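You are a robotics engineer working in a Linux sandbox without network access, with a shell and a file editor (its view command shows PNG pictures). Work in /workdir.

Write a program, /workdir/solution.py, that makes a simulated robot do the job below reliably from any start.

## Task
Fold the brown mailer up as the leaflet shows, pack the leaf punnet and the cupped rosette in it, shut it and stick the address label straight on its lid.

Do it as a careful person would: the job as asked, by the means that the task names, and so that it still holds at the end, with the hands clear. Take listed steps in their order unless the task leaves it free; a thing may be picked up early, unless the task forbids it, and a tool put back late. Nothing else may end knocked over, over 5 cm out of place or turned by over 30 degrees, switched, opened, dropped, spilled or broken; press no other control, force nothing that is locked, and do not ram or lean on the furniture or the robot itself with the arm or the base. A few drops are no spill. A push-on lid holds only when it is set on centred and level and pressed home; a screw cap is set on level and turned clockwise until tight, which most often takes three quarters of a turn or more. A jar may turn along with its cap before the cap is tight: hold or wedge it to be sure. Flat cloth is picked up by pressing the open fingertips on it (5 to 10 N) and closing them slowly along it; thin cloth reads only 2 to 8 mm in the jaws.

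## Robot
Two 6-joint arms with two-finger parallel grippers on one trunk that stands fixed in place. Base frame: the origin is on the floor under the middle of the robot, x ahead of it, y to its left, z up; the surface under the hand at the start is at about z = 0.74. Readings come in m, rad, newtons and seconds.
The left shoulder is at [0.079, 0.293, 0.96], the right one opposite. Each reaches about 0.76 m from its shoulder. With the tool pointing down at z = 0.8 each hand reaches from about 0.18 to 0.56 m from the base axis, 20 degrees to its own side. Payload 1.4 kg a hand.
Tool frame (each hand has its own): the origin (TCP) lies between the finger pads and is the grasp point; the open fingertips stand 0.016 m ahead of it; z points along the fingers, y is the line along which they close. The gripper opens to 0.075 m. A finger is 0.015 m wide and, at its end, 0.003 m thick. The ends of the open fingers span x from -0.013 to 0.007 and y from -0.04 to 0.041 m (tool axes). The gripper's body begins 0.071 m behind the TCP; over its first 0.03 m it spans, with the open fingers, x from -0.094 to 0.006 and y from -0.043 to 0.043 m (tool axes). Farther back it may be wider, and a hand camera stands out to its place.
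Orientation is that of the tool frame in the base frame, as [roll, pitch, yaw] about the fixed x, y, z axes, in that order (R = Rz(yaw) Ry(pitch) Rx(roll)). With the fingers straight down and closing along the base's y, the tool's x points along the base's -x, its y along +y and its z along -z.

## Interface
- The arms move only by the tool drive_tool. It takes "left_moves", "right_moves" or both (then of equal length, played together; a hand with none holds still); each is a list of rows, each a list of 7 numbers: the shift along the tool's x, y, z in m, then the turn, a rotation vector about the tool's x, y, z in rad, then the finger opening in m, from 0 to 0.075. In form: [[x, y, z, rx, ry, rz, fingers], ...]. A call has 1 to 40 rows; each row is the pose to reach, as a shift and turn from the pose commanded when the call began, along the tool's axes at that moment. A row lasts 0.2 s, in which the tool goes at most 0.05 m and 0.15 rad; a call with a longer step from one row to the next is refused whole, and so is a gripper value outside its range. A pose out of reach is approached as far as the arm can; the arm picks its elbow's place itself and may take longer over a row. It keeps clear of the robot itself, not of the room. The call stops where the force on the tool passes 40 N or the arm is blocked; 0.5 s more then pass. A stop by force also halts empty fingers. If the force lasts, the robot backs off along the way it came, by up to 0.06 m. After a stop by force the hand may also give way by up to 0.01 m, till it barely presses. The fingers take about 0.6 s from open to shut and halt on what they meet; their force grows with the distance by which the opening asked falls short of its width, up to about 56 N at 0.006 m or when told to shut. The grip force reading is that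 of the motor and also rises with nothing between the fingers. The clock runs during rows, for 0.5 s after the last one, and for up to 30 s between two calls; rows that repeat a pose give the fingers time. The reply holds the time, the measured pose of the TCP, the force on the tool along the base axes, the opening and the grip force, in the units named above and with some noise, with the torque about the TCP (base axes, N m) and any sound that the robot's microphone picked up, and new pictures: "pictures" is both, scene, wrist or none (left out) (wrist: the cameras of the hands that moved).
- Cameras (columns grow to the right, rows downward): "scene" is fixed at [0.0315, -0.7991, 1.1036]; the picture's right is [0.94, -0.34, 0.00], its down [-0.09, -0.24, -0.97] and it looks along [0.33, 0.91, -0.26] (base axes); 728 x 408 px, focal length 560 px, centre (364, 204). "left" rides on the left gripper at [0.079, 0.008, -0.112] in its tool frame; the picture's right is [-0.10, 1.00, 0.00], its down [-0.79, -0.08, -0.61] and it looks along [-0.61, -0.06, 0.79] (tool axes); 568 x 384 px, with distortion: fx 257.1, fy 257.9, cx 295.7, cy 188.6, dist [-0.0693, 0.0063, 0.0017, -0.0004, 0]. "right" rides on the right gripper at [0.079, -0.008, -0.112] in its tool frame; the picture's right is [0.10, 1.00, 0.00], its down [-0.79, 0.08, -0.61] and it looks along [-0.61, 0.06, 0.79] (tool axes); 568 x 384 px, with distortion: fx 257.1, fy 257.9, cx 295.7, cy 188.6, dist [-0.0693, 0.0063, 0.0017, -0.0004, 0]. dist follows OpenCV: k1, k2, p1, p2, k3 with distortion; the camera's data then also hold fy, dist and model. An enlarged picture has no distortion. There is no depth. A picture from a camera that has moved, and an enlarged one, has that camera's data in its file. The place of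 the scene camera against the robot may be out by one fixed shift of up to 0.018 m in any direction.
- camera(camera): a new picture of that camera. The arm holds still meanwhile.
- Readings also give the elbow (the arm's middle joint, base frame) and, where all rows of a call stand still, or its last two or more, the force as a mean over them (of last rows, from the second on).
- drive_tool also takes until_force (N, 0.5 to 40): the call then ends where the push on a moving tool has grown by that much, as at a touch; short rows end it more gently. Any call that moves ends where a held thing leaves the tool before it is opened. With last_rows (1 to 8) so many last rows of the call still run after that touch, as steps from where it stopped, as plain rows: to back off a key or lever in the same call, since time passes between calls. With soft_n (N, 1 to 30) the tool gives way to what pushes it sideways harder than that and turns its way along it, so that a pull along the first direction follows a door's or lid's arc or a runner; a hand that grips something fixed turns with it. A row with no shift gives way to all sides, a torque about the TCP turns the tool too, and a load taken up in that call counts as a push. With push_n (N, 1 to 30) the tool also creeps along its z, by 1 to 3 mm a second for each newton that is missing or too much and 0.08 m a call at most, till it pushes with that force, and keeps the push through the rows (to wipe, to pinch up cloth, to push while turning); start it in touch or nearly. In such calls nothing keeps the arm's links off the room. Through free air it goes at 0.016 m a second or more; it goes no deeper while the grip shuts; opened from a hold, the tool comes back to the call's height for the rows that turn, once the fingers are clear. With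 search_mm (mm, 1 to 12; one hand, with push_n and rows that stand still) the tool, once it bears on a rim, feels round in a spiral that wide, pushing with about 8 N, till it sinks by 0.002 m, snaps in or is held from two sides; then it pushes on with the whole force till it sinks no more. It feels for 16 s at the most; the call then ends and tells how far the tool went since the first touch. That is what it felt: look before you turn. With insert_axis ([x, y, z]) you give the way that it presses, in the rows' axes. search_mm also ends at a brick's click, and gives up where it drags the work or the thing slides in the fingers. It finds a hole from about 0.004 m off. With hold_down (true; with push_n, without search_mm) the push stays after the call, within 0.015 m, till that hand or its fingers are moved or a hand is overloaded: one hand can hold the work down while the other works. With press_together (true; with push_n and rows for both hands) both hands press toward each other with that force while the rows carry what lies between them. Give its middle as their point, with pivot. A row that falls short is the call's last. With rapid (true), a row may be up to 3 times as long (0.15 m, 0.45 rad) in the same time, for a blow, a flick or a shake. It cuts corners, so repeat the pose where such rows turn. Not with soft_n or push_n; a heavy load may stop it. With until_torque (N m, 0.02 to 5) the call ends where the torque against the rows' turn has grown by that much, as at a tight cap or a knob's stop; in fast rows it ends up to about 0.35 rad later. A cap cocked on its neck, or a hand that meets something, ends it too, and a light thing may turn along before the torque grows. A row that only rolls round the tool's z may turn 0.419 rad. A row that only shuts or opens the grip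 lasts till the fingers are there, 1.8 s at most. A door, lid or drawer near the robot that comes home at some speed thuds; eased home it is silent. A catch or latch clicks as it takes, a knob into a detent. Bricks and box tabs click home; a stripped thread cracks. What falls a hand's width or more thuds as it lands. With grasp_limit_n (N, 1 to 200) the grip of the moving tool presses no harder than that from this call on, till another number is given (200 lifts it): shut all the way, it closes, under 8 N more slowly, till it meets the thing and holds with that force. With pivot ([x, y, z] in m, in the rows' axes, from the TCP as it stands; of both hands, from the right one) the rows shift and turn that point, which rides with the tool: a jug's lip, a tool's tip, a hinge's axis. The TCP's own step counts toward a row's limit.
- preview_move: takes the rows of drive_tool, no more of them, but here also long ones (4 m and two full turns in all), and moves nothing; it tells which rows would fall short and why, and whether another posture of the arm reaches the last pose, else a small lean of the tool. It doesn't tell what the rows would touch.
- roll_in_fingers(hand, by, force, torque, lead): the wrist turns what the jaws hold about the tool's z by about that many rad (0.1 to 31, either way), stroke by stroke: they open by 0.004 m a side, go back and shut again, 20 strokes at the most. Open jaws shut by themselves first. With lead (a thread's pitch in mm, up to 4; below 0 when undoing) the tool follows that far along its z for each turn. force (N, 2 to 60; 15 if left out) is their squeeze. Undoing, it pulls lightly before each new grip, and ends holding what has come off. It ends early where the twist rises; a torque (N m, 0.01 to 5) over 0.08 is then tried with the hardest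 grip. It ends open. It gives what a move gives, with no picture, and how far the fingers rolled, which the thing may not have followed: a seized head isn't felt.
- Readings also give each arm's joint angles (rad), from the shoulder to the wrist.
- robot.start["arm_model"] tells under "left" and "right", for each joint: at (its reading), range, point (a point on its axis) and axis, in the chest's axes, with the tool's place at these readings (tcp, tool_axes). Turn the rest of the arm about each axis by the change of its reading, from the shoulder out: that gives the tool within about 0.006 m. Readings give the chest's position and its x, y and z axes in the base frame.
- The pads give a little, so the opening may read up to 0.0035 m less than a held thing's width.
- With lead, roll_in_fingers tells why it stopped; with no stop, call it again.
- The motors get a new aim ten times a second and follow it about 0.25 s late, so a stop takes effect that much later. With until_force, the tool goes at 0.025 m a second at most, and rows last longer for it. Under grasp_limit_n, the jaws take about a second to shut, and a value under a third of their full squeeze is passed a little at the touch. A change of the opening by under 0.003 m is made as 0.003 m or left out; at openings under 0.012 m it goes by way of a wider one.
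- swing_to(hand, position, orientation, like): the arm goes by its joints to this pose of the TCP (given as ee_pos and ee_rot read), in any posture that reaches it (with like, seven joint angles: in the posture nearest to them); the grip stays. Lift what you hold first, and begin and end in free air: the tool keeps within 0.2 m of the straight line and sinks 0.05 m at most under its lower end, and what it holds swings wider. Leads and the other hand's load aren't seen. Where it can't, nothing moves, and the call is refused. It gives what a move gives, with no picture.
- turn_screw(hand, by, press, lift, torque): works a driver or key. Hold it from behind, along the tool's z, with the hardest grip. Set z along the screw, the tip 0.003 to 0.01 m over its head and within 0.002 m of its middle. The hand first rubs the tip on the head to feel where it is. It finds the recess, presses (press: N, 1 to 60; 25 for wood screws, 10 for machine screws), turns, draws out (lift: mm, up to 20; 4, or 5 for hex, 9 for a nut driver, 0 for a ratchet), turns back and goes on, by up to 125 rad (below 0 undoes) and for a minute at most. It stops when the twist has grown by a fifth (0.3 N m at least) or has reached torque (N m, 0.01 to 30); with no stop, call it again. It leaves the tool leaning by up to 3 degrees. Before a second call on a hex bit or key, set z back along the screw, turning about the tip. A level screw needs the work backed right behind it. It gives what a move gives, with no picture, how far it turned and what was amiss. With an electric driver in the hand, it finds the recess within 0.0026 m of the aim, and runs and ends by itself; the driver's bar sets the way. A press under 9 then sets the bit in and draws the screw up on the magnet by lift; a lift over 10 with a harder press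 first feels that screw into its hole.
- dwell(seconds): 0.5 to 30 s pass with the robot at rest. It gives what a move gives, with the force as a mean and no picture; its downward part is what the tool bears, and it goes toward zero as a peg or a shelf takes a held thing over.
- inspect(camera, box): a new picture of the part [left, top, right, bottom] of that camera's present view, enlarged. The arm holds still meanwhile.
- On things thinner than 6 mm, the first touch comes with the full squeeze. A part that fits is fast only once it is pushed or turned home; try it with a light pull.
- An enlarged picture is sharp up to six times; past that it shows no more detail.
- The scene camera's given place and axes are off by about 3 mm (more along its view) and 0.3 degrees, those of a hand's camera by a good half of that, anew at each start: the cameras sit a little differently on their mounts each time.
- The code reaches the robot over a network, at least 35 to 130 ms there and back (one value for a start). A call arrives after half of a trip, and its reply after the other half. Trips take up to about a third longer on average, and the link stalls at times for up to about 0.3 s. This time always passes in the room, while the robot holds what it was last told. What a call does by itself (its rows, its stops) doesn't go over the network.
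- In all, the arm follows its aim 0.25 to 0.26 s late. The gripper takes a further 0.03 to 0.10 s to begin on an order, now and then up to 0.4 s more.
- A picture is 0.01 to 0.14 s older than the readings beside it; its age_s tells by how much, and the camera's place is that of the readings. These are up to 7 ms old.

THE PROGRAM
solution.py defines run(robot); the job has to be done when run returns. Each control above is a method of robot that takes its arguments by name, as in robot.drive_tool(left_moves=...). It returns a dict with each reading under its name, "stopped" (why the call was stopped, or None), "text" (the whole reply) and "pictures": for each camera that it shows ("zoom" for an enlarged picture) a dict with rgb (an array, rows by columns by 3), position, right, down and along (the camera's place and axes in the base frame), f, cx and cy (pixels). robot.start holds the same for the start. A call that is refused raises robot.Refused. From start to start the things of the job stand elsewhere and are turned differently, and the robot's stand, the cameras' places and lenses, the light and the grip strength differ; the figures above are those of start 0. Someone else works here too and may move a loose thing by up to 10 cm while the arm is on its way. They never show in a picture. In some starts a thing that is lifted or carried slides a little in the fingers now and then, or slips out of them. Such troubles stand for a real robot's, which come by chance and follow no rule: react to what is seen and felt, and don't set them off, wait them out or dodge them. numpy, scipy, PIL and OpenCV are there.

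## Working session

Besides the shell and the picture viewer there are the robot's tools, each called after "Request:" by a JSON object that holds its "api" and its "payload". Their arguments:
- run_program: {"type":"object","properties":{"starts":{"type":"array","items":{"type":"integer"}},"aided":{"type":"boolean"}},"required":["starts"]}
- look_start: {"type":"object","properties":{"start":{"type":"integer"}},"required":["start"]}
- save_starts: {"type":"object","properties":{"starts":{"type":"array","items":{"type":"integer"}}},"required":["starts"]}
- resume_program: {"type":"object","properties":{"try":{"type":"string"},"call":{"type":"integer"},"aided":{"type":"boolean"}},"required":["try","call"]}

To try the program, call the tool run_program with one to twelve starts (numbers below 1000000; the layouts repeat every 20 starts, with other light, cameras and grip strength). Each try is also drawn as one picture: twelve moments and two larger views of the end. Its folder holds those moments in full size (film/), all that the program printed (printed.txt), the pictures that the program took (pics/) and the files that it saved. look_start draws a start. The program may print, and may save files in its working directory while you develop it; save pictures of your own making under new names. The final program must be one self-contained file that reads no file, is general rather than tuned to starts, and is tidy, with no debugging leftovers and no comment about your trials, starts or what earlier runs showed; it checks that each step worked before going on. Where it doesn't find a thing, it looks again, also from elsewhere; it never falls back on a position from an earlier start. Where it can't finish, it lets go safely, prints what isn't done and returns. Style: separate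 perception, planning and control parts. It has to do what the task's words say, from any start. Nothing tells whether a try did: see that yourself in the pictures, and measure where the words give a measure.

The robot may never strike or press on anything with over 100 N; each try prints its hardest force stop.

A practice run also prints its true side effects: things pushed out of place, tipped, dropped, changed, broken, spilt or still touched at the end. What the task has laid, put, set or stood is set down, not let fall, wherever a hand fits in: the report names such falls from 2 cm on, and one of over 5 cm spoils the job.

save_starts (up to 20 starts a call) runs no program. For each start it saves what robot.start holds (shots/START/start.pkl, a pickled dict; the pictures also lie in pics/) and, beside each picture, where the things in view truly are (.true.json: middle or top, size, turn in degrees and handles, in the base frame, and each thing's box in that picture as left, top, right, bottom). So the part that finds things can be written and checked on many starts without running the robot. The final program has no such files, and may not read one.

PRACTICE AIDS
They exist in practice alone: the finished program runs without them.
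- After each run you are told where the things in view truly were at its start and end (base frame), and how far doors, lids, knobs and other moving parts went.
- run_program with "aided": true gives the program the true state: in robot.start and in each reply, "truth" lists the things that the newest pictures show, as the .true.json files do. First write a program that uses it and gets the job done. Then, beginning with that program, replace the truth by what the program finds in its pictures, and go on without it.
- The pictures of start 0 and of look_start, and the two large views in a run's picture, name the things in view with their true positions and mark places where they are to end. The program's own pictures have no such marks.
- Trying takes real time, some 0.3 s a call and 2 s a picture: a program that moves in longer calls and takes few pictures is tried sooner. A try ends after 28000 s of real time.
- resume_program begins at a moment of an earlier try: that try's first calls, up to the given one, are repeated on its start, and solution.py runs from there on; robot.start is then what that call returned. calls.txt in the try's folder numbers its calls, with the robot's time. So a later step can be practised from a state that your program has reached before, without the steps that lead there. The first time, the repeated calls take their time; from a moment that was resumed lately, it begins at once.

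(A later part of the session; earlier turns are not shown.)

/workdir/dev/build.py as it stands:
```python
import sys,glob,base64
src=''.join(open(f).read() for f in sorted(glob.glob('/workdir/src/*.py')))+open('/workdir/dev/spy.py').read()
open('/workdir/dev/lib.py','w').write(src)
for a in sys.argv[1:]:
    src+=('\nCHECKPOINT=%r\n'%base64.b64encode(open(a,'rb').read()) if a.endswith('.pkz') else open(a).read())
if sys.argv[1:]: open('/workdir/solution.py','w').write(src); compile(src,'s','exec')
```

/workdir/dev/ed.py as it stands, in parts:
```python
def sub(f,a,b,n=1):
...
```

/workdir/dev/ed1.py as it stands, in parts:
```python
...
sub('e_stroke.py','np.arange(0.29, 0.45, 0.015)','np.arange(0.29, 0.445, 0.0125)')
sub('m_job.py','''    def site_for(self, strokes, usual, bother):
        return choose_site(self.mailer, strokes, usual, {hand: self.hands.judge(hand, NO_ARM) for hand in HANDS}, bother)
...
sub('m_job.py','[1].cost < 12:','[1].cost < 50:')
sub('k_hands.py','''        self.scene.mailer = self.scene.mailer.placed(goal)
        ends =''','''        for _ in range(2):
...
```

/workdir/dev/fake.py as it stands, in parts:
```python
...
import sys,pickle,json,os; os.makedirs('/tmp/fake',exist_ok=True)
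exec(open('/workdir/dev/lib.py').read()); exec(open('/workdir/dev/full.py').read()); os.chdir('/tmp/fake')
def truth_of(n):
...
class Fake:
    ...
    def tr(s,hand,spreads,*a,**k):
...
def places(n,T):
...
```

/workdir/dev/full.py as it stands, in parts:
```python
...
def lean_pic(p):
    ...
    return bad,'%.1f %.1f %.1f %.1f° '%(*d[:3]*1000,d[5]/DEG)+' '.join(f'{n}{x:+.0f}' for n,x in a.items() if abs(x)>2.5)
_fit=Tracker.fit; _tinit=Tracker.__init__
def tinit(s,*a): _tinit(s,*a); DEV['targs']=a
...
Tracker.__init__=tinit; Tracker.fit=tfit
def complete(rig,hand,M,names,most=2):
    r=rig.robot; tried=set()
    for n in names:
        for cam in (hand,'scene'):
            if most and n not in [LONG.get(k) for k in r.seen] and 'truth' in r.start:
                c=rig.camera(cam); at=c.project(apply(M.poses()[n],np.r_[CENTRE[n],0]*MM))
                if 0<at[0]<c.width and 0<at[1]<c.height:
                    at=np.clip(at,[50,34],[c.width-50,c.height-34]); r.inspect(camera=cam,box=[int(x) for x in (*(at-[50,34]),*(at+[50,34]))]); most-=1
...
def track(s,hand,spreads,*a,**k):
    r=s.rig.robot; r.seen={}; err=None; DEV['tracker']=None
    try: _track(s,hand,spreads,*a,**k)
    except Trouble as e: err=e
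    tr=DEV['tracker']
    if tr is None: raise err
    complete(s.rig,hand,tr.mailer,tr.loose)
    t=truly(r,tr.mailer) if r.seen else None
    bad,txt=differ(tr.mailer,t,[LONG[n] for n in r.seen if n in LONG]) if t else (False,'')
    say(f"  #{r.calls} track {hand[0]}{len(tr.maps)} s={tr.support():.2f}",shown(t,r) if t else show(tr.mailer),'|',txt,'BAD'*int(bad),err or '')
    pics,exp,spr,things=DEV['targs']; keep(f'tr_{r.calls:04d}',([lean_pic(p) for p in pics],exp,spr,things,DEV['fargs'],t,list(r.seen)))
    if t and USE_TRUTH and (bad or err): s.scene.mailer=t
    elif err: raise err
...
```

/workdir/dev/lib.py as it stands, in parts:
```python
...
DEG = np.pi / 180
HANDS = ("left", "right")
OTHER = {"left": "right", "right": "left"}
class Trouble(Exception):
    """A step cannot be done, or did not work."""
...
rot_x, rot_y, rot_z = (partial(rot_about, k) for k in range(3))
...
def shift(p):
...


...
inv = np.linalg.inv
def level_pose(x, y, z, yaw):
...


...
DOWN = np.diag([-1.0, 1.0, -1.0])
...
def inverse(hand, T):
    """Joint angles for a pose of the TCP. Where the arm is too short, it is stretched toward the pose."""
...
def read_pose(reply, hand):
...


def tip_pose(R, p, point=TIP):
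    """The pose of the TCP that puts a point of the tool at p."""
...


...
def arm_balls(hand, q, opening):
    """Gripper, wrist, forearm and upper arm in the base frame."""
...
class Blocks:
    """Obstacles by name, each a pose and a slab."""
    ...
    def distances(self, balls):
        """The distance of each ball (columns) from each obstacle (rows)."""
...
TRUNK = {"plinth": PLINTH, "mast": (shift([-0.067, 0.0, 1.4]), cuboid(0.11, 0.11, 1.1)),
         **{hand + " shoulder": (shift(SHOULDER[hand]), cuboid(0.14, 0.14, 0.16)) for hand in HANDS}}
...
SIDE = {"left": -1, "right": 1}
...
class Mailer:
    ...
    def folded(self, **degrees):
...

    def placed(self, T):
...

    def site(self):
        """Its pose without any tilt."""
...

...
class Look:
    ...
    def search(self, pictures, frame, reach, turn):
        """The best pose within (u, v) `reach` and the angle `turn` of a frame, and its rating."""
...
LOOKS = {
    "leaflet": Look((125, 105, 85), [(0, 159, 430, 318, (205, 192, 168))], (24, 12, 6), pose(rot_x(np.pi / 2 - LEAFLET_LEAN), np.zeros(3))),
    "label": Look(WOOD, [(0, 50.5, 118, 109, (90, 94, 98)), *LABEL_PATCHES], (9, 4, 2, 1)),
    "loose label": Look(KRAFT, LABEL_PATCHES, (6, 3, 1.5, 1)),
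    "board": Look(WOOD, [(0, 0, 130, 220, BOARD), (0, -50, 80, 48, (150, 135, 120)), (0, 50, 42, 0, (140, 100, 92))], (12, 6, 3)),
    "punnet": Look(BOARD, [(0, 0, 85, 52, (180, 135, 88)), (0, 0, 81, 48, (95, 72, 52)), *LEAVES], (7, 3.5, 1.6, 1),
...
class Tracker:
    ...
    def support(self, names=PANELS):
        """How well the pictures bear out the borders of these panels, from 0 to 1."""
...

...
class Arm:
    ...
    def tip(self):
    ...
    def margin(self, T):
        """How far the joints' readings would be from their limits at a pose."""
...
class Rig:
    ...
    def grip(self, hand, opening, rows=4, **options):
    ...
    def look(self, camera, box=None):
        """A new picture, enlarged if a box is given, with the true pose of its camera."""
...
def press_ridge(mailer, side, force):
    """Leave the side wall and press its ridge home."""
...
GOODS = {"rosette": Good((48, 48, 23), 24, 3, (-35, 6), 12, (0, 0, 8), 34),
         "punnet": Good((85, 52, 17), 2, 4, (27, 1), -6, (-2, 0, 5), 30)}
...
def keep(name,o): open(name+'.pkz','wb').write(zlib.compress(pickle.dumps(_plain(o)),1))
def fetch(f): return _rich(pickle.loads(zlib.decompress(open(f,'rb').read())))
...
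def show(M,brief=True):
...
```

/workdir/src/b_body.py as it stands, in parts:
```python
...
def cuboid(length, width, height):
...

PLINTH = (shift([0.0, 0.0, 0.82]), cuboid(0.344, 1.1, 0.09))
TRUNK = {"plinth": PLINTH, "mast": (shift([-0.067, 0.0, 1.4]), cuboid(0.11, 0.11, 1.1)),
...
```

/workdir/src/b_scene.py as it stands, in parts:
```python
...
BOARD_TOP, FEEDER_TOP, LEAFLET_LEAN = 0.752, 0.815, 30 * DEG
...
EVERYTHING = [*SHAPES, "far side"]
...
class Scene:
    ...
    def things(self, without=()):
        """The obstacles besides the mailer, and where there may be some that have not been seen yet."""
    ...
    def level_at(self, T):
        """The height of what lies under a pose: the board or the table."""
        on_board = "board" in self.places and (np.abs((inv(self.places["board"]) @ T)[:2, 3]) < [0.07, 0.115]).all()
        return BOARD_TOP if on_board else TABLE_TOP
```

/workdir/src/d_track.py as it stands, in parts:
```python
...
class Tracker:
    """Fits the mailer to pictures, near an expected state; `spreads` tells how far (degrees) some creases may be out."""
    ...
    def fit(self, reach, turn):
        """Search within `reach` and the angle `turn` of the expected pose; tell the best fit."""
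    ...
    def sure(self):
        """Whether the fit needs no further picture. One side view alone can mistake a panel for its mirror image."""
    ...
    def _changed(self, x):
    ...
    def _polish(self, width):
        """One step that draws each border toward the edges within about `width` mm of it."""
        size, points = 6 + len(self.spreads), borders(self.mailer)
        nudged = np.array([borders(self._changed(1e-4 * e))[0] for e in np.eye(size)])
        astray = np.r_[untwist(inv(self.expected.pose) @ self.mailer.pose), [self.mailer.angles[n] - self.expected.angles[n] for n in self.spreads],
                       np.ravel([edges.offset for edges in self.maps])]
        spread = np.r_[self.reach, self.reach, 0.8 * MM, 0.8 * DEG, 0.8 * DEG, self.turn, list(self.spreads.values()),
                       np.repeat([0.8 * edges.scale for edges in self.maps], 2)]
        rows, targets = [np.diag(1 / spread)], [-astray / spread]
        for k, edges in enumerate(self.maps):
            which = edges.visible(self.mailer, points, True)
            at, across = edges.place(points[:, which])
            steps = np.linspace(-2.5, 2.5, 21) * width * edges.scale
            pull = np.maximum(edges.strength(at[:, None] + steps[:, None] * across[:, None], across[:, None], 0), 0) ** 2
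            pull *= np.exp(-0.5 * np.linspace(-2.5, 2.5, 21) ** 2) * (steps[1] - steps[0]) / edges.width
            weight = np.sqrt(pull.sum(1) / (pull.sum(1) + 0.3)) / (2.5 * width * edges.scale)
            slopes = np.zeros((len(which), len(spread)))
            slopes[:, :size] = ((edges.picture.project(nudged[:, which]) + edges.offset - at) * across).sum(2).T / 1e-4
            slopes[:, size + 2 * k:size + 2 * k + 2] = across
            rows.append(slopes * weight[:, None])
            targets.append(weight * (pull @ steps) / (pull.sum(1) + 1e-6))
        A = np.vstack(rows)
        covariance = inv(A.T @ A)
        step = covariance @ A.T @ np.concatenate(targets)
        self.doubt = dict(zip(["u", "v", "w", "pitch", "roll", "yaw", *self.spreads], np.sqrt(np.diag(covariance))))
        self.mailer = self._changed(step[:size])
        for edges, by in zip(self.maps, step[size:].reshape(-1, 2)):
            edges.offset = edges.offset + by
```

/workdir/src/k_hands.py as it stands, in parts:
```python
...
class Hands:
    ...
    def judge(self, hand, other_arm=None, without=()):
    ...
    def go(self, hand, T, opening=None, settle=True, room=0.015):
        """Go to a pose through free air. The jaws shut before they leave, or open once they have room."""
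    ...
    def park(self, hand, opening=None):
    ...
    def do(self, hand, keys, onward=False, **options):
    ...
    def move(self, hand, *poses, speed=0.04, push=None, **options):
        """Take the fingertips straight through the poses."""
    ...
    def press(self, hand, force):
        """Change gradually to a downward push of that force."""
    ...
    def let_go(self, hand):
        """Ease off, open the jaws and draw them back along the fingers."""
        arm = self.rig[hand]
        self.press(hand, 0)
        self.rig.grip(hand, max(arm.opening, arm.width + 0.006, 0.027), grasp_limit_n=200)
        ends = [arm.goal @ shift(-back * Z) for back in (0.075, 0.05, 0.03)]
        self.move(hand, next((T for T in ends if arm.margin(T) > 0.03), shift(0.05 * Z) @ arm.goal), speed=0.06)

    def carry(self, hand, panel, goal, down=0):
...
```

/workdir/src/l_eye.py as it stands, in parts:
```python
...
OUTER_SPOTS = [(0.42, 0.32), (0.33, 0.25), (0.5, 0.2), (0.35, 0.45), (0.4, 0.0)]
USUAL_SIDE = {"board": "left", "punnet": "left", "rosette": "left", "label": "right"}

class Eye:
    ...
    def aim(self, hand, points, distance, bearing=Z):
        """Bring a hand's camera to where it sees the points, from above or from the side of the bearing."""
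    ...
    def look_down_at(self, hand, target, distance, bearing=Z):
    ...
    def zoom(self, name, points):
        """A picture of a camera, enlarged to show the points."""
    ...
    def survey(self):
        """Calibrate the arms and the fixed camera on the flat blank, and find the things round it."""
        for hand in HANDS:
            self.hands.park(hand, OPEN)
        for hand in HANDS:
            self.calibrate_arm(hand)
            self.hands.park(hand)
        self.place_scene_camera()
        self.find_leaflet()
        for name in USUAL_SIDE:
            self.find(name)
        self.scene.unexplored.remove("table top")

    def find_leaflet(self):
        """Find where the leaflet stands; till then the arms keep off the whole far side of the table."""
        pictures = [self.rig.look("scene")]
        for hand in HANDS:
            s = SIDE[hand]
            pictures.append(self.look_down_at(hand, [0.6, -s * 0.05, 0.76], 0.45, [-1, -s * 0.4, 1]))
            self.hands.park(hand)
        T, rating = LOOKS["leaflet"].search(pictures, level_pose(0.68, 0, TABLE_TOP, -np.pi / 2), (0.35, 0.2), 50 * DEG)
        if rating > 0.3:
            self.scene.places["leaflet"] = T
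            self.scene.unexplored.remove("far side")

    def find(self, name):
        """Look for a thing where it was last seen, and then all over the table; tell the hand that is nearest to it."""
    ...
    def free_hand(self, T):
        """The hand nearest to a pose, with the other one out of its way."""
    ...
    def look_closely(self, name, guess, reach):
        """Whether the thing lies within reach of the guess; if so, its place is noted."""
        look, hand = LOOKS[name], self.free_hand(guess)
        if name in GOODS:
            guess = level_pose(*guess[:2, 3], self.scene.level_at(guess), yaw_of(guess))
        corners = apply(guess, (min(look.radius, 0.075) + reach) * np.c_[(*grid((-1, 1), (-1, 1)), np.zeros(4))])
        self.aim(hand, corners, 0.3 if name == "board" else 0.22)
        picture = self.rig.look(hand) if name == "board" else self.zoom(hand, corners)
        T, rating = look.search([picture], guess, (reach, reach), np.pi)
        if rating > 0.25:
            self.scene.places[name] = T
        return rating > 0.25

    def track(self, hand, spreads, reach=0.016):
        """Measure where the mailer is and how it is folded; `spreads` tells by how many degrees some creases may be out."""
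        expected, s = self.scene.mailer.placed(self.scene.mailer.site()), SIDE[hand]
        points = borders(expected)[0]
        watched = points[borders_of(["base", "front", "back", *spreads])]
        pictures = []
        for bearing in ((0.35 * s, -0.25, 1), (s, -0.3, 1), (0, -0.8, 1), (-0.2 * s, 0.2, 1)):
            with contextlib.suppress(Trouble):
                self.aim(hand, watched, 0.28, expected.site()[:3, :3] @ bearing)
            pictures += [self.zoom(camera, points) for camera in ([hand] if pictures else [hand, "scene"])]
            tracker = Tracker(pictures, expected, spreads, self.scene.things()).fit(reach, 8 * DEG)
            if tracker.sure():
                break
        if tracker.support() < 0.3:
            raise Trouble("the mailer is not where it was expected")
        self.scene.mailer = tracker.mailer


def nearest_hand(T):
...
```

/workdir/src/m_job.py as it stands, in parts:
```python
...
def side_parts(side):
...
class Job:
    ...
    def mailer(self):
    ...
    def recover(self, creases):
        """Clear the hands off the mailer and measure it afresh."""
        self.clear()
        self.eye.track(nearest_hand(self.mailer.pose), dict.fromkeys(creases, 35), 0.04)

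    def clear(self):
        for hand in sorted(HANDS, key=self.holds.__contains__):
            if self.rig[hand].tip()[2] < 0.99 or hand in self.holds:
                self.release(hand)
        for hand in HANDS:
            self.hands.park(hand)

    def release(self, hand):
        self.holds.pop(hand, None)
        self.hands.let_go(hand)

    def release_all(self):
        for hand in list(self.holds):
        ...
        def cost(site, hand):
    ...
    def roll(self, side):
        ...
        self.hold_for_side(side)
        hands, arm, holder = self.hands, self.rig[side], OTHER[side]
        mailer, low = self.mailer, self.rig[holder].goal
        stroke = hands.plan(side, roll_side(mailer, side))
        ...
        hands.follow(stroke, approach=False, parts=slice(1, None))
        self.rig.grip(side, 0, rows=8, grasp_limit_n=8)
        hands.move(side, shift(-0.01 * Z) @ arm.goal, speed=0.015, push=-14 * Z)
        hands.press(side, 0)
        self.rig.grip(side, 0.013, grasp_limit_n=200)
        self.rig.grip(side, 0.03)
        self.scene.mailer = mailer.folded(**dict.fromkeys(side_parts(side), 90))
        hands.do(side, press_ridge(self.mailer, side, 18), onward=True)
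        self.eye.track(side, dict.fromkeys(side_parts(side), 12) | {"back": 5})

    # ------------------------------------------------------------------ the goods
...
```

```bash
cd /workdir/dev; cat > gp.py <<'E'
import sys,re
from lib import *
t=open(f'/workdir/runs/{sys.argv[1]}/log.txt').read()
for m in re.finditer(r'^#(\d+) (.*?)(?=^#\d+ |\Z)',t,re.S|re.M):
    if m[1] in sys.argv[2:]:
        d=dict(l.split(': ',1) for l in m[2].split('\n')[1:] if ': ' in l); r={k:eval(v) for k,v in d.items() if re.search('_ee_|grip_width',k)}
        B={h:arm_balls(h,inverse(h,read_pose(r,h)),r[h+'_grip_width']) for h in HANDS}
        D=cdist(B['left'][:,:3],B['right'][:,:3])-B['left'][:,3:]-B['right'][:,3]; i,j=np.unravel_index(D.argmin(),D.shape)
        print(m[1],'gap %.0f'%(D.min()*1000),i,j,len(D),B['left'][i]*1000,B['right'][j]*1000)
        for h in HANDS:
            P=Blocks(TRUNK).distances(B[h][:-5]); k,i=np.unravel_index(P.argmin(),P.shape); print('  ',h,list(TRUNK)[k],'%.0f'%(P.min()*1000),i,B[h][i]*1000,'z axis',read_pose(r,h)[:3,2],'x',read_pose(r,h)[:3,0])
E
python3 gp.py 104_start2 246 247 251;python3 gp.py 104_start3 242 243 248 249
```

```text
246 gap 56 46 43 84 [320.37 -49.32 882.73  14.  ] [ 313.93 -129.14  890.86   10.  ]
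   left plinth 7 68 [196.42 -14.57 834.28  17.  ] z axis [ 0.61 -0.07 -0.79] x [-0.79 -0.05 -0.61]
   right plinth 88 56 [ 273.37 -175.56  873.79   14.  ] z axis [-0.02  0.69 -0.72] x [ 0.03 -0.72 -0.69]
247 gap 56 46 43 84 [319.5  -49.54 881.11  14.  ] [ 314.03 -129.14  890.86   10.  ]
   left plinth 6 68 [195.31 -14.59 833.42  17.  ] z axis [ 0.61 -0.07 -0.79] x [-0.8  -0.05 -0.6 ]
   right plinth 88 56 [ 273.47 -175.56  873.79   14.  ] z axis [-0.02  0.69 -0.72] x [ 0.03 -0.72 -0.69]
251 gap 54 46 43 84 [311.74 -50.97 896.91  14.  ] [ 314.03 -129.04  890.86   10.  ]
   left plinth -1 68 [188.03 -17.24 847.11  17.  ] z axis [ 0.62 -0.08 -0.78] x [-0.79 -0.06 -0.61]
   right plinth 88 56 [ 273.47 -175.46  873.79   14.  ] z axis [-0.02  0.69 -0.72] x [ 0.03 -0.72 -0.69]
242 gap 46 69 44 84 [ 328.47 -107.34  973.13   40.  ] [ 339.76 -179.02  904.32   14.  ]
   left plinth 18 68 [206.62 -48.93 846.48  17.  ] z axis [ 0.52  0.02 -0.86] x [-0.85 -0.06 -0.52]
   right plinth 98 56 [ 283.15 -212.55  877.57   14.  ] z axis [-0.07  0.69 -0.72] x [ 0.08 -0.72 -0.69]
243 gap 40 69 43 84 [ 327.04 -107.6   965.46   40.  ] [ 320.65 -163.49  894.63   10.  ]
   left plinth 15 68 [204.42 -48.25 839.97  17.  ] z axis [ 0.51  0.02 -0.86] x [-0.86 -0.06 -0.51]
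   right plinth 98 56 [ 283.37 -212.53  877.55   14.  ] z axis [-0.07  0.69 -0.72] x [ 0.08 -0.72 -0.69]
248 gap 64 69 43 84 [339.07 -66.18 949.32  40.  ] [ 319.48 -163.58  892.93   10.  ]
   left plinth -2 68 [187.12   4.93 864.19  17.  ] z axis [ 0.27  0.09 -0.96] x [-0.96  0.01 -0.27]
   right plinth 97 56 [ 282.27 -212.55  875.52   14.  ] z axis [-0.06  0.69 -0.72] x [ 0.08 -0.72 -0.69]
249 gap 88 48 21 84 [291.09 -62.44 934.    14.  ] [ 295.02 -166.11  892.59   10.  ]
   left plinth 52 68 [193.73 -26.48 930.09  17.  ] z axis [ 0.43 -0.06 -0.9 ] x [-0.9  -0.05 -0.42]
   right plinth 97 56 [ 282.27 -212.55  875.52   14.  ] z axis [-0.06  0.69 -0.72] x [ 0.08 -0.72 -0.69]
```

```bash
cd /workdir/src; cat h_goods.py i_lid.py j_label.py
```

```text
# ======================================================================
# Planning: the goods
# ======================================================================

class Good:
    """A thing to pack. It stands on the origin of its frame, and the jaws take it across its y axis (mm, N, degrees).

    It is set down with a slight tilt, which keeps the thick part of the outer finger off the side wall.
    """

    def __init__(self, size, symmetry, squeeze, place, tilt, grip, lean):
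        self.size, self.squeeze = np.array(size) * MM, squeeze
        low_edge = self.size[1] / 2 * abs(np.sin(tilt * DEG))
        self.place = pose(rot_y(tilt * DEG) @ rot_z(np.pi / 2), [*np.array(place) * MM, CARD / 2 + low_edge])
        self.grip = tip_pose(rot_y(-lean * DEG) @ DOWN, np.array(grip) * MM)
        self.turns = pose(rot_z(np.arange(symmetry) * 2 * np.pi / symmetry), np.zeros(3))

    def block(self, T):
        return T @ shift(Z * self.size[2] / 2), cuboid(*self.size)


GOODS = {"rosette": Good((48, 48, 23), 24, 3, (-35, 6), 12, (0, 0, 8), 34),
         "punnet": Good((85, 52, 17), 2, 4, (27, 1), -6, (-2, 0, 5), 30)}


def set_in(mailer, good, held):
    """The way of a good down into the box; `held` is its pose in the tool frame."""
    T = good.place @ inv(held)
    return [Key(mailer, "base", apply(T, TIP) / MM + (0, -back, up), opening=good.size[1] / MM, ways=T[:3, :3])
            for back, up in ((45, 90), (0, 78), (0, 8), (0, -1))]



# ======================================================================
# Planning: the lid
# ======================================================================

LID_TILT = 60


def take_lid(mailer, side):
    """Pinch the upper corner of the lid, to steady it for the far wing, and then tilt it for the other hand."""
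    s, start = SIDE[side], mailer.angles["lid"] / DEG

    def key(angle, u=48, v=197, down=0, opening=0, **options):
        folded = mailer.folded(lid=angle)
        ways = grasp_ways(folded, "lid", (-s * 0.56, -0.83, 0), 18)
        return Key(folded, "lid", (s * u, v, 0), -down * folded.poses()["lid"][2, :3], opening,
                   ways[s * ways[:, 0, 0] > 0], **({"rigid": True} | options))

    return [key(start, 90, 266, opening=34, rigid=False), key(start, opening=34, rows=8, settle=True),
            key(start, rows=4), key(start, down=9, rows=4, stop=True), key((start + LID_TILT) / 2), key(LID_TILT)]


def fold_wing(mailer, side, top):
    """Push a wing far round with one finger, the other backing the lid."""
    name, s = side + " wing", SIDE[side]
    start = mailer.angles[name] / DEG
    ways = np.array([rot_z(s * skew * DEG) @ rot_y(s * by * DEG) @ rot_z((1 - s) * np.pi / 2) @ DOWN
                     for skew in range(-6, 31, 6) for by in range(40, 71, 5)])

    def key(angle, radius, height, opening, w=-2, push=0, **options):
        return Key(mailer.folded(**{name: angle}), name, (s * (72.2 + radius), 111.6 + height, w), (0, 0, push),
                   opening, ways, (0, -s * opening / 2, 0), **options)

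    sweep = [key(22, 44, 43, 46, push=3.5, rows=5), key(44, 45, 44, 46, push=3, rows=5, stop=True),
             key(64, 45, 46, 46, push=2.5, rows=4, stop=True), key(84, 41, 50, 44, push=2.5, rows=4), key(102, 35, 54, 39, push=2)]
    sweep = [step for step in sweep if step.mailer.angles[name] > start * DEG]
    gap = 2 + 28 * np.sin(top * DEG)
    return [key(start, 75, 55, 46, -16), key(start, 43, 42, 46, -12, settle=True), *sweep,
            key(125, 30, 55, 29, push=2, rows=3, stop=True), key(top, 28, 55, gap, push=2, rows=5),
            key(top, 28, 55, gap, push=2, rows=2, wait=SETTING_TIME), key(125, 30, 55, 29, push=1, rows=5),
            key(100, 32, 55, 38, -3), key(90, 34, 55, 42, -14), key(90, 34, 65, 42, -65)]


def jaws_along_v(side, tilt):
    """Orientations whose jaws close in the mailer's v-w plane, the far finger higher by the tilt."""
    return rot_x(tilt) @ rot_y(SIDE[side] * np.arange(20, 39, 6) * DEG) @ rot_z((1 + SIDE[side]) * np.pi / 2) @ DOWN


def lower_lid(mailer, side):
    """Take the tilted lid over and push it on till its flap lies on the front wall."""
    s, start, flat = SIDE[side], mailer.angles["lid"] / DEG, jaws_along_v(side, 0)

    def key(angle, u, v, w, down=0, **options):
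        folded = mailer.folded(lid=angle)
        return Key(folded, "lid", (s * u, v, w), -down * folded.poses()["lid"][2, :3], **options)

    return [key(start, 35, 180, -40), key(start, 22, 173, -9, settle=True), key(start + 2, 20, 173, -1.5, 2, rows=3, stop=True),
            key(74, 20, 173, -1.5, 3, stop=True),
            key(87, 20, 173, -1.5, 4, ways=flat), key(87, 20, 173, -1.5, 4, ways=flat, rows=2, wait=4)]


def astride_tuck(mailer, side, lid, tuck, down=0, push=0, over_lid=0, over_tuck=0, **options):
    """One finger lies on or over the lid, and the other on or over its flap."""
    s, folded = SIDE[side], mailer.folded(lid=lid, tuck=tuck)
    poses = folded.placed(np.eye(4)).poses()
    points = {"lid": np.array([20 * s, 173, -1.5 - over_lid]), "tuck": np.array([20 * s, 245 if push else 241, -1.5 - over_tuck])}
    across = apply(poses["lid"], points["lid"] * MM) - apply(poses["tuck"], points["tuck"] * MM)
    opening = np.linalg.norm(across) / MM
    panel, finger = ("tuck", s) if push else ("lid", -s)
    return Key(folded, panel, points[panel], push * (Z - 0.3 * Y) - down * poses[panel][2, :3], opening,
               jaws_along_v(side, np.arctan2(across[2], across[1])), (0, finger * opening / 2, 0), **options)


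def bend_tuck(mailer, side):
    """With one finger holding the lid down, the other bends the flap down round the front wall."""
    key = partial(astride_tuck, mailer, side)
    raised = key(87, 0, 4, over_tuck=12, rows=10, stop=True)
    shut = Key(raised.mailer, "lid", raised.point / MM, raised.push, 1, jaws_along_v(side, -12 * DEG), rows=4)
    return [shut, raised, key(87, 0, 20, rows=4, stop=True), key(87, 12, 26, rows=4), key(87, 34, 24, rows=6, stop=True),
            key(87, 10, 3, over_tuck=8, rows=6), key(65, 15, over_lid=10, over_tuck=5), key(50, 15, over_lid=25, over_tuck=15)]


def back_box(mailer, side):
    """Set a finger behind the back wall, in line with the other hand's."""
    u = -20 * SIDE[side]
    return [Key(mailer, "back", (u, 135, -35)), Key(mailer, "back", (u, 101, -12), settle=True),
            Key(mailer, "back", (u, 101, -4), rows=3, stop=True)]


def fold_tuck(mailer, side):
    """Push the end of the bent flap toward the lid's hinge, so that it folds far round and the lid stays up."""
    s, start = SIDE[side], (mailer.angles["lid"] / DEG, mailer.angles["tuck"] / DEG)

    def key(lid, tuck, tilt, push=0, dip=0, clear=0, above=0, **options):
        folded = mailer.folded(lid=lid, tuck=tuck)
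        force = push * rot_x(-dip * DEG)[:, 1] @ folded.placed(np.eye(4)).poses()["tuck"][:3, :3]
        return Key(folded, "tuck", (20 * s, 265, -1.5), force, 0, jaws_along_v(side, tilt * DEG),
                   (0, -s * (4.5 + clear), above - 14), **options)

    sweep = [key(*stage, rows=5, stop=True) for stage in ((60, 32, -8, 6, 20), (55, 55, -6, 6.5, 17), (48, 80, 0, 4.5, 17),
                                                          (40, 105, 10, 3.4, 17)) if stage[1] > start[1] + 5]
    return [key(*start, -8, clear=30), key(*start, -8, clear=6, settle=True), key(*start, -8, 1.5, 20, rows=3), *sweep,
            key(37, 130, 16, 2.6, 17, rows=6, insist=True), key(38, 104, 12, 1.5, 10, rows=6),
            key(44, 66, 10, rows=6, stop=True), key(44, 66, 10, clear=25), key(44, 66, 10, clear=25, above=60)]


def tuck_in(mailer, side):
    """With the jaws astride, press the flap in till it will clear the front wall, and bring it down behind that."""
    key = partial(astride_tuck, mailer, side, stop=True)
    lid, tuck = mailer.angles["lid"] / DEG, mailer.angles["tuck"] / DEG
    return [key(lid, tuck, over_lid=30, over_tuck=30, stop=False), key(lid, tuck, over_lid=8, over_tuck=8, settle=True),
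            key(44, 95, push=2, over_lid=5, rows=5), key(44, 118, push=2.5, over_lid=1, rows=6, insist=True),
            key(64, 114, down=2, push=2.8, rows=8), key(66, 100, 3, over_tuck=14, rows=5)]


def shut_lid(mailer, side, force):
    """Press the lid home with the finger that lies on it."""
    s = SIDE[side]

    def key(lid, down, w=-1.5, **options):
        folded = mailer.folded(lid=lid, tuck=180 - lid)
        return Key(folded, "lid", (20 * s, 176, w), -down * folded.poses()["lid"][2, :3], 57, jaws_along_v(side, -4 * DEG),
                   (0, -s * 28.5, 0), **options)

    return [key(76, 3, rows=5), key(86, 5, rows=4, stop=True), key(90, force / 2, rows=4, stop=True), key(90, force, rows=4, stop=True),
            key(90, 0, rows=3), key(90, 0, -45)]


def press_lid(mailer, force):
    """Press the front of the nearly shut lid down."""
    start = mailer.degrees("lid")

    def key(lid, w, push=0, **options):
        return Key(mailer.folded(lid=lid, tuck=180 - lid), "lid", (0, 196, w), (0, 0, push), **options)

    return [key(start, -25), key(start, -4), key(90, -1.5, force, rows=6), key(90, -1.5, force, rows=4), key(90, -2, rows=3), key(90, -30)]


# ======================================================================
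# Planning: the label. Its frame has u to the right and v toward its heading, like the mailer's.
# ======================================================================

LABEL_PINCH, LABEL_PLACE, LID_TOP = -23, 25, 63.5


def label_grips():
    """Poses of the TCP that pinch the label's overhanging end, in its frame; how it is then held; how awkward each is."""
    skew, lean, roll = grid(np.arange(-30, 31, 5), np.arange(35, 61, 5), (0, 180))

    def grips(leans):
        return tip_pose(rot_z(skew * DEG) @ rot_x(leans * DEG) @ rot_z(roll * DEG) @ DOWN, [0, LABEL_PINCH * MM, 0])

    return grips(lean), inv(grips(90)), (skew / 12) ** 2 + ((lean - 58) / 12) ** 2


def choose_label_grip(label, mailers, judge):
    """The best pose for taking the label and laying it on one of these mailers, how it is then held, and the cost."""
    grips, helds, cost = label_grips()
    cost = cost + sum(judge.cost(label @ grips @ shift(-back * Z), 0.04, {}) for back in (0, 0.05))
    cost += np.min([sum(judge.cost(np.concatenate([lay_label(mailer, held)[k].poses() for held in helds]), 0, {}) for k in (0, -1))
                    for mailer in mailers], axis=0)
    return label @ grips[cost.argmin()], helds[cost.argmin()], cost.min()


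def lay_label(mailer, held):
    """Set the label's head on the lid and roll it down; `held` is its pose in the tool frame."""
    u, v, _ = apply(inv(held), TIP) / MM
    free = LABEL_SIZE[1] / 2 / MM - v

    def key(slope, back, w, **options):
        return Key(mailer, "base", (LABEL_PLACE + u, v + free - back, LID_TOP + w), ways=rot_x(-slope * DEG) @ held[:3, :3].T, **options)

    slope = 33
    run, rise = free * np.cos(slope * DEG), free * np.sin(slope * DEG)
    return [key(slope, run, rise + 25), key(slope, run, rise + 7, settle=True), key(slope, run, rise - 1, rows=3, stop=True),
            key(slope, np.sqrt(free ** 2 - 18 ** 2), 18, rows=5), key(slope, free - 1, 6, rows=5, stop=True)]


def dab(mailer, u, v, force, ways=ANY_WAY):
    """Press a fingertip on a point of the label."""
    def key(w, push=0, **options):
        return Key(mailer, "base", (LABEL_PLACE + u, v, LID_TOP + w), (0, 0, -push), ways=ways, **options)

    return [key(12), key(1, rows=2), key(0, force, rows=2), key(0, force, rows=3), key(1, rows=2), key(12)]
```

```bash
cd /workdir/dev; cat > /tmp/e.py <<'E'
from ed import sub
sub('b_scene.py','''        on_board = "board" in self.places and (np.abs((inv(self.places["board"]) @ T)[:2, 3]) < [0.07, 0.115]).all()
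''','''        on_board = "board" not in self.places or (np.abs((inv(self.places["board"]) @ T)[:2, 3]) < [0.07, 0.115]).all()
''')
sub('l_eye.py','USUAL_SIDE = {"board": "left", "punnet": "left", "rosette": "left", "label": "right"}','USUAL_SIDE = {"rosette": "left", "punnet": "left", "label": "right"}')
sub('l_eye.py','''            self.find(name)
        self.scene.unexplored.remove("table top")
''','''            self.find(name)
        self.find_board()
        self.scene.unexplored.remove("table top")

    def find_board(self):
        """Find the board that the goods stand on."""
        middle = level_pose(*np.mean([self.scene.places[name][:2, 3] for name in GOODS], axis=0), BOARD_TOP, 0)
        picture = self.look_down_at(self.free_hand(middle), middle[:3, 3], 0.33)
        self.scene.places["board"] = LOOKS["board"].search([picture], middle, (0.06, 0.06), np.pi)[0]
''')
sub('l_eye.py','''        self.aim(hand, corners, 0.3 if name == "board" else 0.22)
        picture = self.rig.look(hand) if name == "board" else self.zoom(hand, corners)
        T, rating = look.search([picture], guess, (reach, reach), np.pi)
''','''        self.aim(hand, corners, 0.22)
        T, rating = look.search([self.zoom(hand, corners)], guess, (reach, reach), np.pi)
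''')
sub('l_eye.py','''    def track(self, hand, spreads, reach=0.016):
        """Measure where the mailer is and how it is folded; `spreads` tells by how many degrees some creases may be out."""
''','''    def track(self, hand, spreads, reach=0.016, others=()):
        """Measure where the mailer is and how it is folded.

        `spreads` tells by how many degrees some creases may be out, and `others` are states that it may be in instead.
        """
''')
sub('l_eye.py','''            tracker = Tracker(pictures, expected, spreads, self.scene.things()).fit(reach, 8 * DEG)
''','''            tracker = best_fit(pictures, [expected, *others], spreads, self.scene.things(), reach)
''')
sub('d_track.py','''        self.mailer = self._changed(step[:size])
        for edges, by in zip(self.maps, step[size:].reshape(-1, 2)):
            edges.offset = edges.offset + by
''','''        self.mailer = self._changed(step[:size])
        for edges, by in zip(self.maps, step[size:].reshape(-1, 2)):
            edges.offset = edges.offset + by


def best_fit(pictures, states, spreads, things, reach):
    """The fit from the first of the states, unless that leaves doubts and another state fits better."""
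    fits = []
    for state in states:
        fits.append(Tracker(pictures, state, spreads, things).fit(reach, max(8 * DEG, 4 * reach)))
        if fits[-1].sure():
            break
    return max(fits, key=Tracker.rating)
''')
sub('b_body.py','cuboid(0.344, 1.1, 0.09)','cuboid(0.36, 1.1, 0.1)')
sub('m_job.py','''        self.rig.grip(side, 0, rows=8, grasp_limit_n=8)
        hands.move(side, shift(-0.01 * Z) @ arm.goal, speed=0.015, push=-14 * Z)
        hands.press(side, 0)
        self.rig.grip(side, 0.013, grasp_limit_n=200)
        self.rig.grip(side, 0.03)
        self.scene.mailer = mailer.folded(**dict.fromkeys(side_parts(side), 90))
        hands.do(side, press_ridge(self.mailer, side, 18), onward=True)
        self.eye.track(side, dict.fromkeys(side_parts(side), 12) | {"back": 5})
''','''        self.latch(side)
        self.scene.mailer = mailer.folded(**dict.fromkeys(side_parts(side), 90))
        hands.do(side, press_ridge(self.mailer, side, 18), onward=True)
        curled = mailer.folded(**dict.fromkeys(side_parts(side), 58))
        self.eye.track(side, dict.fromkeys(side_parts(side), 12) | {"back": 5}, others=[curled])

    def latch(self, side):
        """Squeeze the rolled wall flat, and stroke its inner half down till its tabs click home."""
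        arm, clicks = self.rig[side], self.rig.clicks
        astride = arm.goal
        for force in (14, 18, 22):
            self.hands.move(side, astride)
            self.rig.grip(side, 0, rows=6, grasp_limit_n=45)
            self.rig.grip(side, 0, rows=3, grasp_limit_n=8)
            self.hands.move(side, shift(-0.01 * Z) @ astride, speed=0.015, push=-force * Z)
            self.hands.press(side, 0)
            self.rig.grip(side, arm.width + 0.004, grasp_limit_n=200)
            if self.rig.clicks > clicks:
                break
        self.rig.grip(side, 0.03)
''')
sub('m_job.py','hands, arm, holder = self.hands, self.rig[side], OTHER[side]','hands, holder = self.hands, OTHER[side]')
sub('m_job.py','''        self.clear()
        self.eye.track(nearest_hand(self.mailer.pose), dict.fromkeys(creases, 35), 0.04)

    def clear(self):
        for hand in sorted(HANDS, key=self.holds.__contains__):
            if self.rig[hand].tip()[2] < 0.99 or hand in self.holds:
                self.release(hand)
        for hand in HANDS:
            self.hands.park(hand)
''','''        self.clear()
        for reach in (0.04, 0.12):
            with contextlib.suppress(Trouble):
                return self.eye.track(nearest_hand(self.mailer.pose), dict.fromkeys(creases, 35), reach)
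        raise Trouble("the mailer is lost")

    def clear(self):
        """Let go with both hands and park them, as far as that can be done."""
        for hand in sorted(HANDS, key=self.holds.__contains__):
            if self.rig[hand].tip()[2] < 0.99 or hand in self.holds:
                self.release(hand)
        for hand in HANDS * 2:
            with contextlib.suppress(Trouble):
                self.hands.park(hand)
''')
sub('k_hands.py','''        s = SIDE[hand]
        self.go(hand, tip_pose(rot_z(s * 0.5) @ DOWN, [0.31, -s * 0.37, 1.02]), opening, settle=False)
''','''        s = SIDE[hand]
        T = tip_pose(rot_z(s * 0.5) @ DOWN, [0.31, -s * 0.37, 1.02])
        if opening is not None or not np.allclose(T, self.rig[hand].goal):
            self.go(hand, T, opening, settle=False)
''')
sub('k_hands.py','''        self.press(hand, 0)
        self.rig.grip(hand, max(arm.opening, arm.width + 0.006, 0.027), grasp_limit_n=200)
        ends = [arm.goal @ shift(-back * Z) for back in (0.075, 0.05, 0.03)]
        self.move(hand, next((T for T in ends if arm.margin(T) > 0.03), shift(0.05 * Z) @ arm.goal), speed=0.06)
''','''        with contextlib.suppress(Trouble):
            self.press(hand, 0)
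        self.rig.grip(hand, max(arm.opening, arm.width + 0.006, 0.027), grasp_limit_n=200)
        start, room = arm.goal, self.judge(hand, without=EVERYTHING)
        ends = [start @ shift(-back * Z) for back in (0.075, 0.05, 0.03)]
        ends = [T for T in ends if room.cost(T[None], arm.opening, {})[0] < 12 + room.cost(start[None], arm.opening, {})[0]]
        for T in ends[:1] + [shift(0.05 * Z) @ start]:
            with contextlib.suppress(Trouble):
                return self.move(hand, T, speed=0.06)
''')
E
python3 /tmp/e.py; python3 - <<'E'
s=open('/workdir/dev/full.py').read()
a=s.index("_fit=Tracker.fit"); b=s.index("def complete")
s=s[:a]+'''_best=best_fit
def best_fit(*a): DEV['tracker']=t=_best(*a); DEV['targs']=a; return t
'''+s[b:]
s=s.replace("pics,exp,spr,things=DEV['targs']; keep(f'tr_{r.calls:04d}',([lean_pic(p) for p in pics],exp,spr,things,DEV['fargs'],t,list(r.seen)))","pics,*rest=DEV['targs']; keep(f'tr_{r.calls:04d}',([lean_pic(p) for p in pics],*rest,t,list(r.seen)))")
open('/workdir/dev/full.py','w').write(s)
E
cat t9.py; cat fake.py | cut -c1-200; cat dry.sh; grep -n "^HANDS" ../src/*.py
```

```text
from lib import *
import glob,time,sys
def differ(M,t,names):
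    d=untwist(inv(t.pose)@M.pose); k={v:SHORT[n] for n,v in LONG.items()}
    a={k[n]:(M.angles[n]-t.angles[n])/DEG for n in names}
    return '%.1f %.1f %.1f° '%(*d[:2]*1000,d[5]/DEG)+' '.join(f'{n}{x:+.0f}' for n,x in a.items() if abs(x)>1.5)
if __name__=='__main__':
  for f in sys.argv[1:]:
    pics,exp,spr,things,a,t,seen=fetch(f)
    for p in pics: p.depth=p.depth.astype(np.float32)
    print(f[8:],show(t))
    for n in range(2,len(pics)+1):
        t0=time.time(); tr=Tracker(pics[:n],exp.placed(exp.site()),spr,things).fit(*(a if len(a)==2 else (a[0] if a else .016,8*DEG)))
        print('   ',n,'%.0fs s%.2f'%(time.time()-t0,tr.support()),'SURE' if tr.sure() else [k for k in CREASES if tr.refuted(k)]+[f'{k}:{tr.doubt[k]/DEG:.1f}/{tr.support(family(k)):.2f}' for k in tr.loose if tr.doubt[k]>2.5*DEG or tr.support(family(k))<.28],show(tr.mailer).split('(')[0],'|',differ(tr.mailer,t,[LONG[n] for n in seen if n in LONG]))
        if tr.sure(): break
    ims=[]
    for p in pics:
        im=np.ascontiguousarray(p.rgb[...,::-1]).copy(); e=EdgeMap(p,t.pose[:3,3],things); P=borders(tr.mailer)
        for x,y in p.project(P[0][e.visible(tr.mailer,P,True)]): cv2.circle(im,(int(x),int(y)),1,(0,0,255),-1)
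        ims.append(cv2.resize(im,(568,384)))
    ims+=[ims[0]*0]*(-len(ims)%3); cv2.imwrite('/tmp/tr.png',np.vstack([np.hstack(ims[k:k+3]) for k in range(0,len(ims),3)]))
# offline dry run: a robot that goes exactly where it is told, eyes replaced by the expected state
import sys,pickle,json,os; os.makedirs('/tmp/fake',exist_ok=True)
exec(open('/workdir/dev/lib.py').read()); exec(open('/workdir/dev/full.py').read()); os.chdir('/tmp/fake')
def truth_of(n):
    T={}
    for c in('scene','left','right'):
        for t in json.load(open(f'/workdir/shots/{n}/pics/000_{c}.true.json'))['things']: T[t['name']]=t
    return T
class Fake:
    Refused=RuntimeError
    def __init__(s,n):
        s.start=pickle.load(open(f'/workdir/shots/{n}/start.pkl','rb')); s.T={h:read_pose(s.start,h) for h in HANDS}; s.w={h:.075 for h in HANDS}; s.t=0; s.block=0
    def reply(s):
        r={'text':'','stopped':None,'time':s.t}
        for h in HANDS: r|={h+'_ee_pos':s.T[h][:3,3],h+'_ee_rot':Rotation.from_matrix(s.T[h][:3,:3]).as_euler('xyz'),h+'_grip_width':max(s.w[h],s.block),h+'_contact_force':[0,0,0]}
        return r
    def drive_tool(s,grasp_limit_n=None,**k):
        if grasp_limit_n: s.block=.05*(grasp_limit_n<6)
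        for h in HANDS:
            m=k.get(h+'_moves')
            if m: s.T[h]=s.T[h]@twist(np.array(m[-1][:6])); s.w[h]=m[-1][6]; n=len(m)
        s.t+=.2*n+.5; return s.reply()
    def dwell(s,seconds): s.t+=seconds; return s.reply()
def dry(n,places=None):
    global say
    job=begin(Fake(n)); T=truth_of(n); sc=job.scene; m=T['brown mailer']
    Rig.settle=lambda *a,**k:True; Hands.insist=lambda *a:0; Arm.learn=lambda s:0
    Arm.tool=lambda s:getattr(s,'goal',forward(s.hand,s.joints))
    sc.mailer=Mailer(level_pose(*m['centre'][:2],.7415,m['yaw']*DEG)); sc.unexplored=set()
    sc.places=places(n,T)
    def tr(s,hand,spreads,*a,**k):
        M=s.scene.mailer; s.aim(hand,borders(M)[0][borders_of(["base","front","back",*spreads])],.28,M.site()[:3,:3]@(0.35*SIDE[hand],-.25,1))
    Eye.track=tr; Eye.find=lambda s,name:nearest_hand(s.scene.places[name])
    for h in HANDS: job.hands.park(h,OPEN)
    DEV['stage']='raising the walls'; go_on(job)
def places(n,T):
    P={k:level_pose(*T[v]['centre'][:2],.815 if k=='label' else .752,T[v]['yaw']*DEG) for k,v in TN.items() if v in T}
    P.setdefault('label',level_pose(.4,-.42,.815,-np.pi/2)); P.setdefault('board',P['punnet']@shift([0,.05,0]))
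    for k,v in(('punnet',-.05),('rosette',.05)): P.setdefault(k,P['board']@shift([0,v,0]))
    P['leaflet']=level_pose(.565 if n in(5,7,14,18) else .62,0,.74,-np.pi/2); return P
if __name__=='__main__':
    say=print; dry(int(sys.argv[1]),places)
#!/bin/bash
# dry runs: prints only the bad lines
cd /workdir/dev
printf '%s\n' "$@" | xargs -P2 -I{} sh -c 'OMP_NUM_THREADS=1 OPENBLAS_NUM_THREADS=1 python3 fake.py {} > /tmp/fake{}.txt 2>&1'
for n in "$@"; do echo "== $n: $(grep -E '^done|^FAILED' /tmp/fake$n.txt) $(tail -1 /tmp/fake$n.txt)"; grep -E "TROUBLE|cost ([3-9][0-9]|[0-9]{3,})\." /tmp/fake$n.txt | cut -c1-150 | head -5; done
../src/a_geom.py:20:HANDS = ("left", "right")Traceback (most recent call last):
  File "/tmp/e.py", line 1, in <module>
    from ed import sub
ModuleNotFoundError: No module named 'ed'
```

```bash
cd /workdir/dev; python3 - < /tmp/e.py; python3 - <<'E'
s=open('t9.py').read()
s=s.replace("pics,exp,spr,things,a,t,seen=fetch(f)","pics,exp,spr,things,a,t,seen=fetch(f)\n    if not isinstance(exp,list): exp,a=[exp.placed(exp.site())],a[0]")
s=s.replace("tr=Tracker(pics[:n],exp.placed(exp.site()),spr,things).fit(*(a if len(a)==2 else (a[0] if a else .016,8*DEG)))","tr=best_fit(pics[:n],exp,spr,things,a)")
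open('t9.py','w').write(s)
s=open('fake.py').read().replace("r={'text':'','stopped':None","r={'text':'heard: click','stopped':None")
open('fake.py','w').write(s)
E
python3 build.py; ./dry.sh 2 3 5 7; python3 - <<'E'
from t9 import *
pics,exp,spr,things,a,t,seen=fetch('../runs/104_start3/tr_0260.pkz')
for p in pics: p.depth=p.depth.astype(np.float32)
exp=exp.placed(exp.site()); print(show(t))
for n in (2,3,5):
    t0=time.time(); tr=best_fit(pics[:n],[exp,exp.folded(**dict.fromkeys(side_parts('left'),58))],spr,things,.016); print(n,tr.sure(),tr.support(),show(tr.mailer),time.time()-t0)
E
```

```text
== 2: done sticking the label on #307 end real 77 t=935
== 3: done sticking the label on #319 end real 77 t=980
== 5: done sticking the label on #346 end real 94 t=1036
  TROUBLE the right arm finds no free way
== 7: done sticking the label on #319 end real 74 t=988
F=89 B=85 lo=72 lt=70 li=63 lfe=89 lbe=95 rbe=-13 (358 -126 1 -85.2)
2 False 0.48135465046582376 F=88 B=85 lt=77 li=82 rbe=-13 (359 -128 -0 -85.0) 5.446797847747803
3 False 0.47854585944895445 F=85 B=85 lt=80 li=106 rbe=-13 rw=3 (358 -128 -0 -84.8) 7.100632190704346
5 False 0.43053115201898795 F=88 B=85 lt=60 li=126 rbe=-13 (359 -128 -1 -85.2) 20.21423864364624
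```

```bash
cd /workdir/dev; grep -n "def show" -A4 spy.py | cut -c1-260; python3 t9.py ../runs/104_start3/tr_0260.pkz | cut -c1-200; grep -B3 -A3 TROUBLE /tmp/fake5.txt | cut -c1-150
```

```text
59:def show(M,brief=True):
60-    k={v:SHORT[n] for n,v in LONG.items()}; w=M.pose[:3,2]@rot_z(yaw_of(M.pose))
61-    return ' '.join(f"{k[n]}={a/DEG:.0f}" for n,a in M.angles.items() if abs(a)>2.5*DEG and not(brief and abs(a/DEG-90)<7 and k[n][1:] in('o','t','i','fe','be') and M.angles[n.split()[0]+' inner']>1.3))+' (%.0f %.0f %.0f %.1f)'%(*M.pose[:2,3]*1000,M.pose[2,
104_start3/tr_0260.pkz F=89 B=85 lo=72 lt=70 li=63 lfe=89 lbe=95 rbe=-13 (358 -126 1 -85.2)
    2 3s s0.47 ['left front ear', 'left top:6.8/0.41', 'left inner:11.9/0.43'] F=88 B=85 lt=82 rbe=-13  | 1.5 0.4 0.2° lfe+3 li+27 lt+12
    3 3s s0.48 ['left top:4.7/0.48', 'left inner:4.8/0.55'] F=85 B=85 lt=80 li=106 rbe=-13 rw=3  | 1.7 -0.7 0.4° F-3 rw+2 lfe+3 li+43 lt+10
    4 5s s0.44 ['left back ear', 'left top:4.5/0.32', 'left inner:4.7/0.40'] F=88 B=85 lt=80 li=106 rbe=-13  | 1.8 0.4 0.1° lfe+3 li+43 lt+10
    5 9s s0.41 ['left top', 'left back ear', 'left top:4.5/0.23', 'left inner:4.6/0.32'] F=86 B=85 lt=81 li=106 rbe=-13 rw=3  | 1.8 -1.3 0.6° F-3 rw+2 lfe+3 li+42 lt+11
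  ~~ 254 heard: click
  ~~ 255 heard: click
  ~~ 256 heard: click
  TROUBLE the right arm finds no free way
shutting the lid: the right arm finds no free way; looking again
  ~~ 257 heard: click
  ~~ 258 heard: click
```

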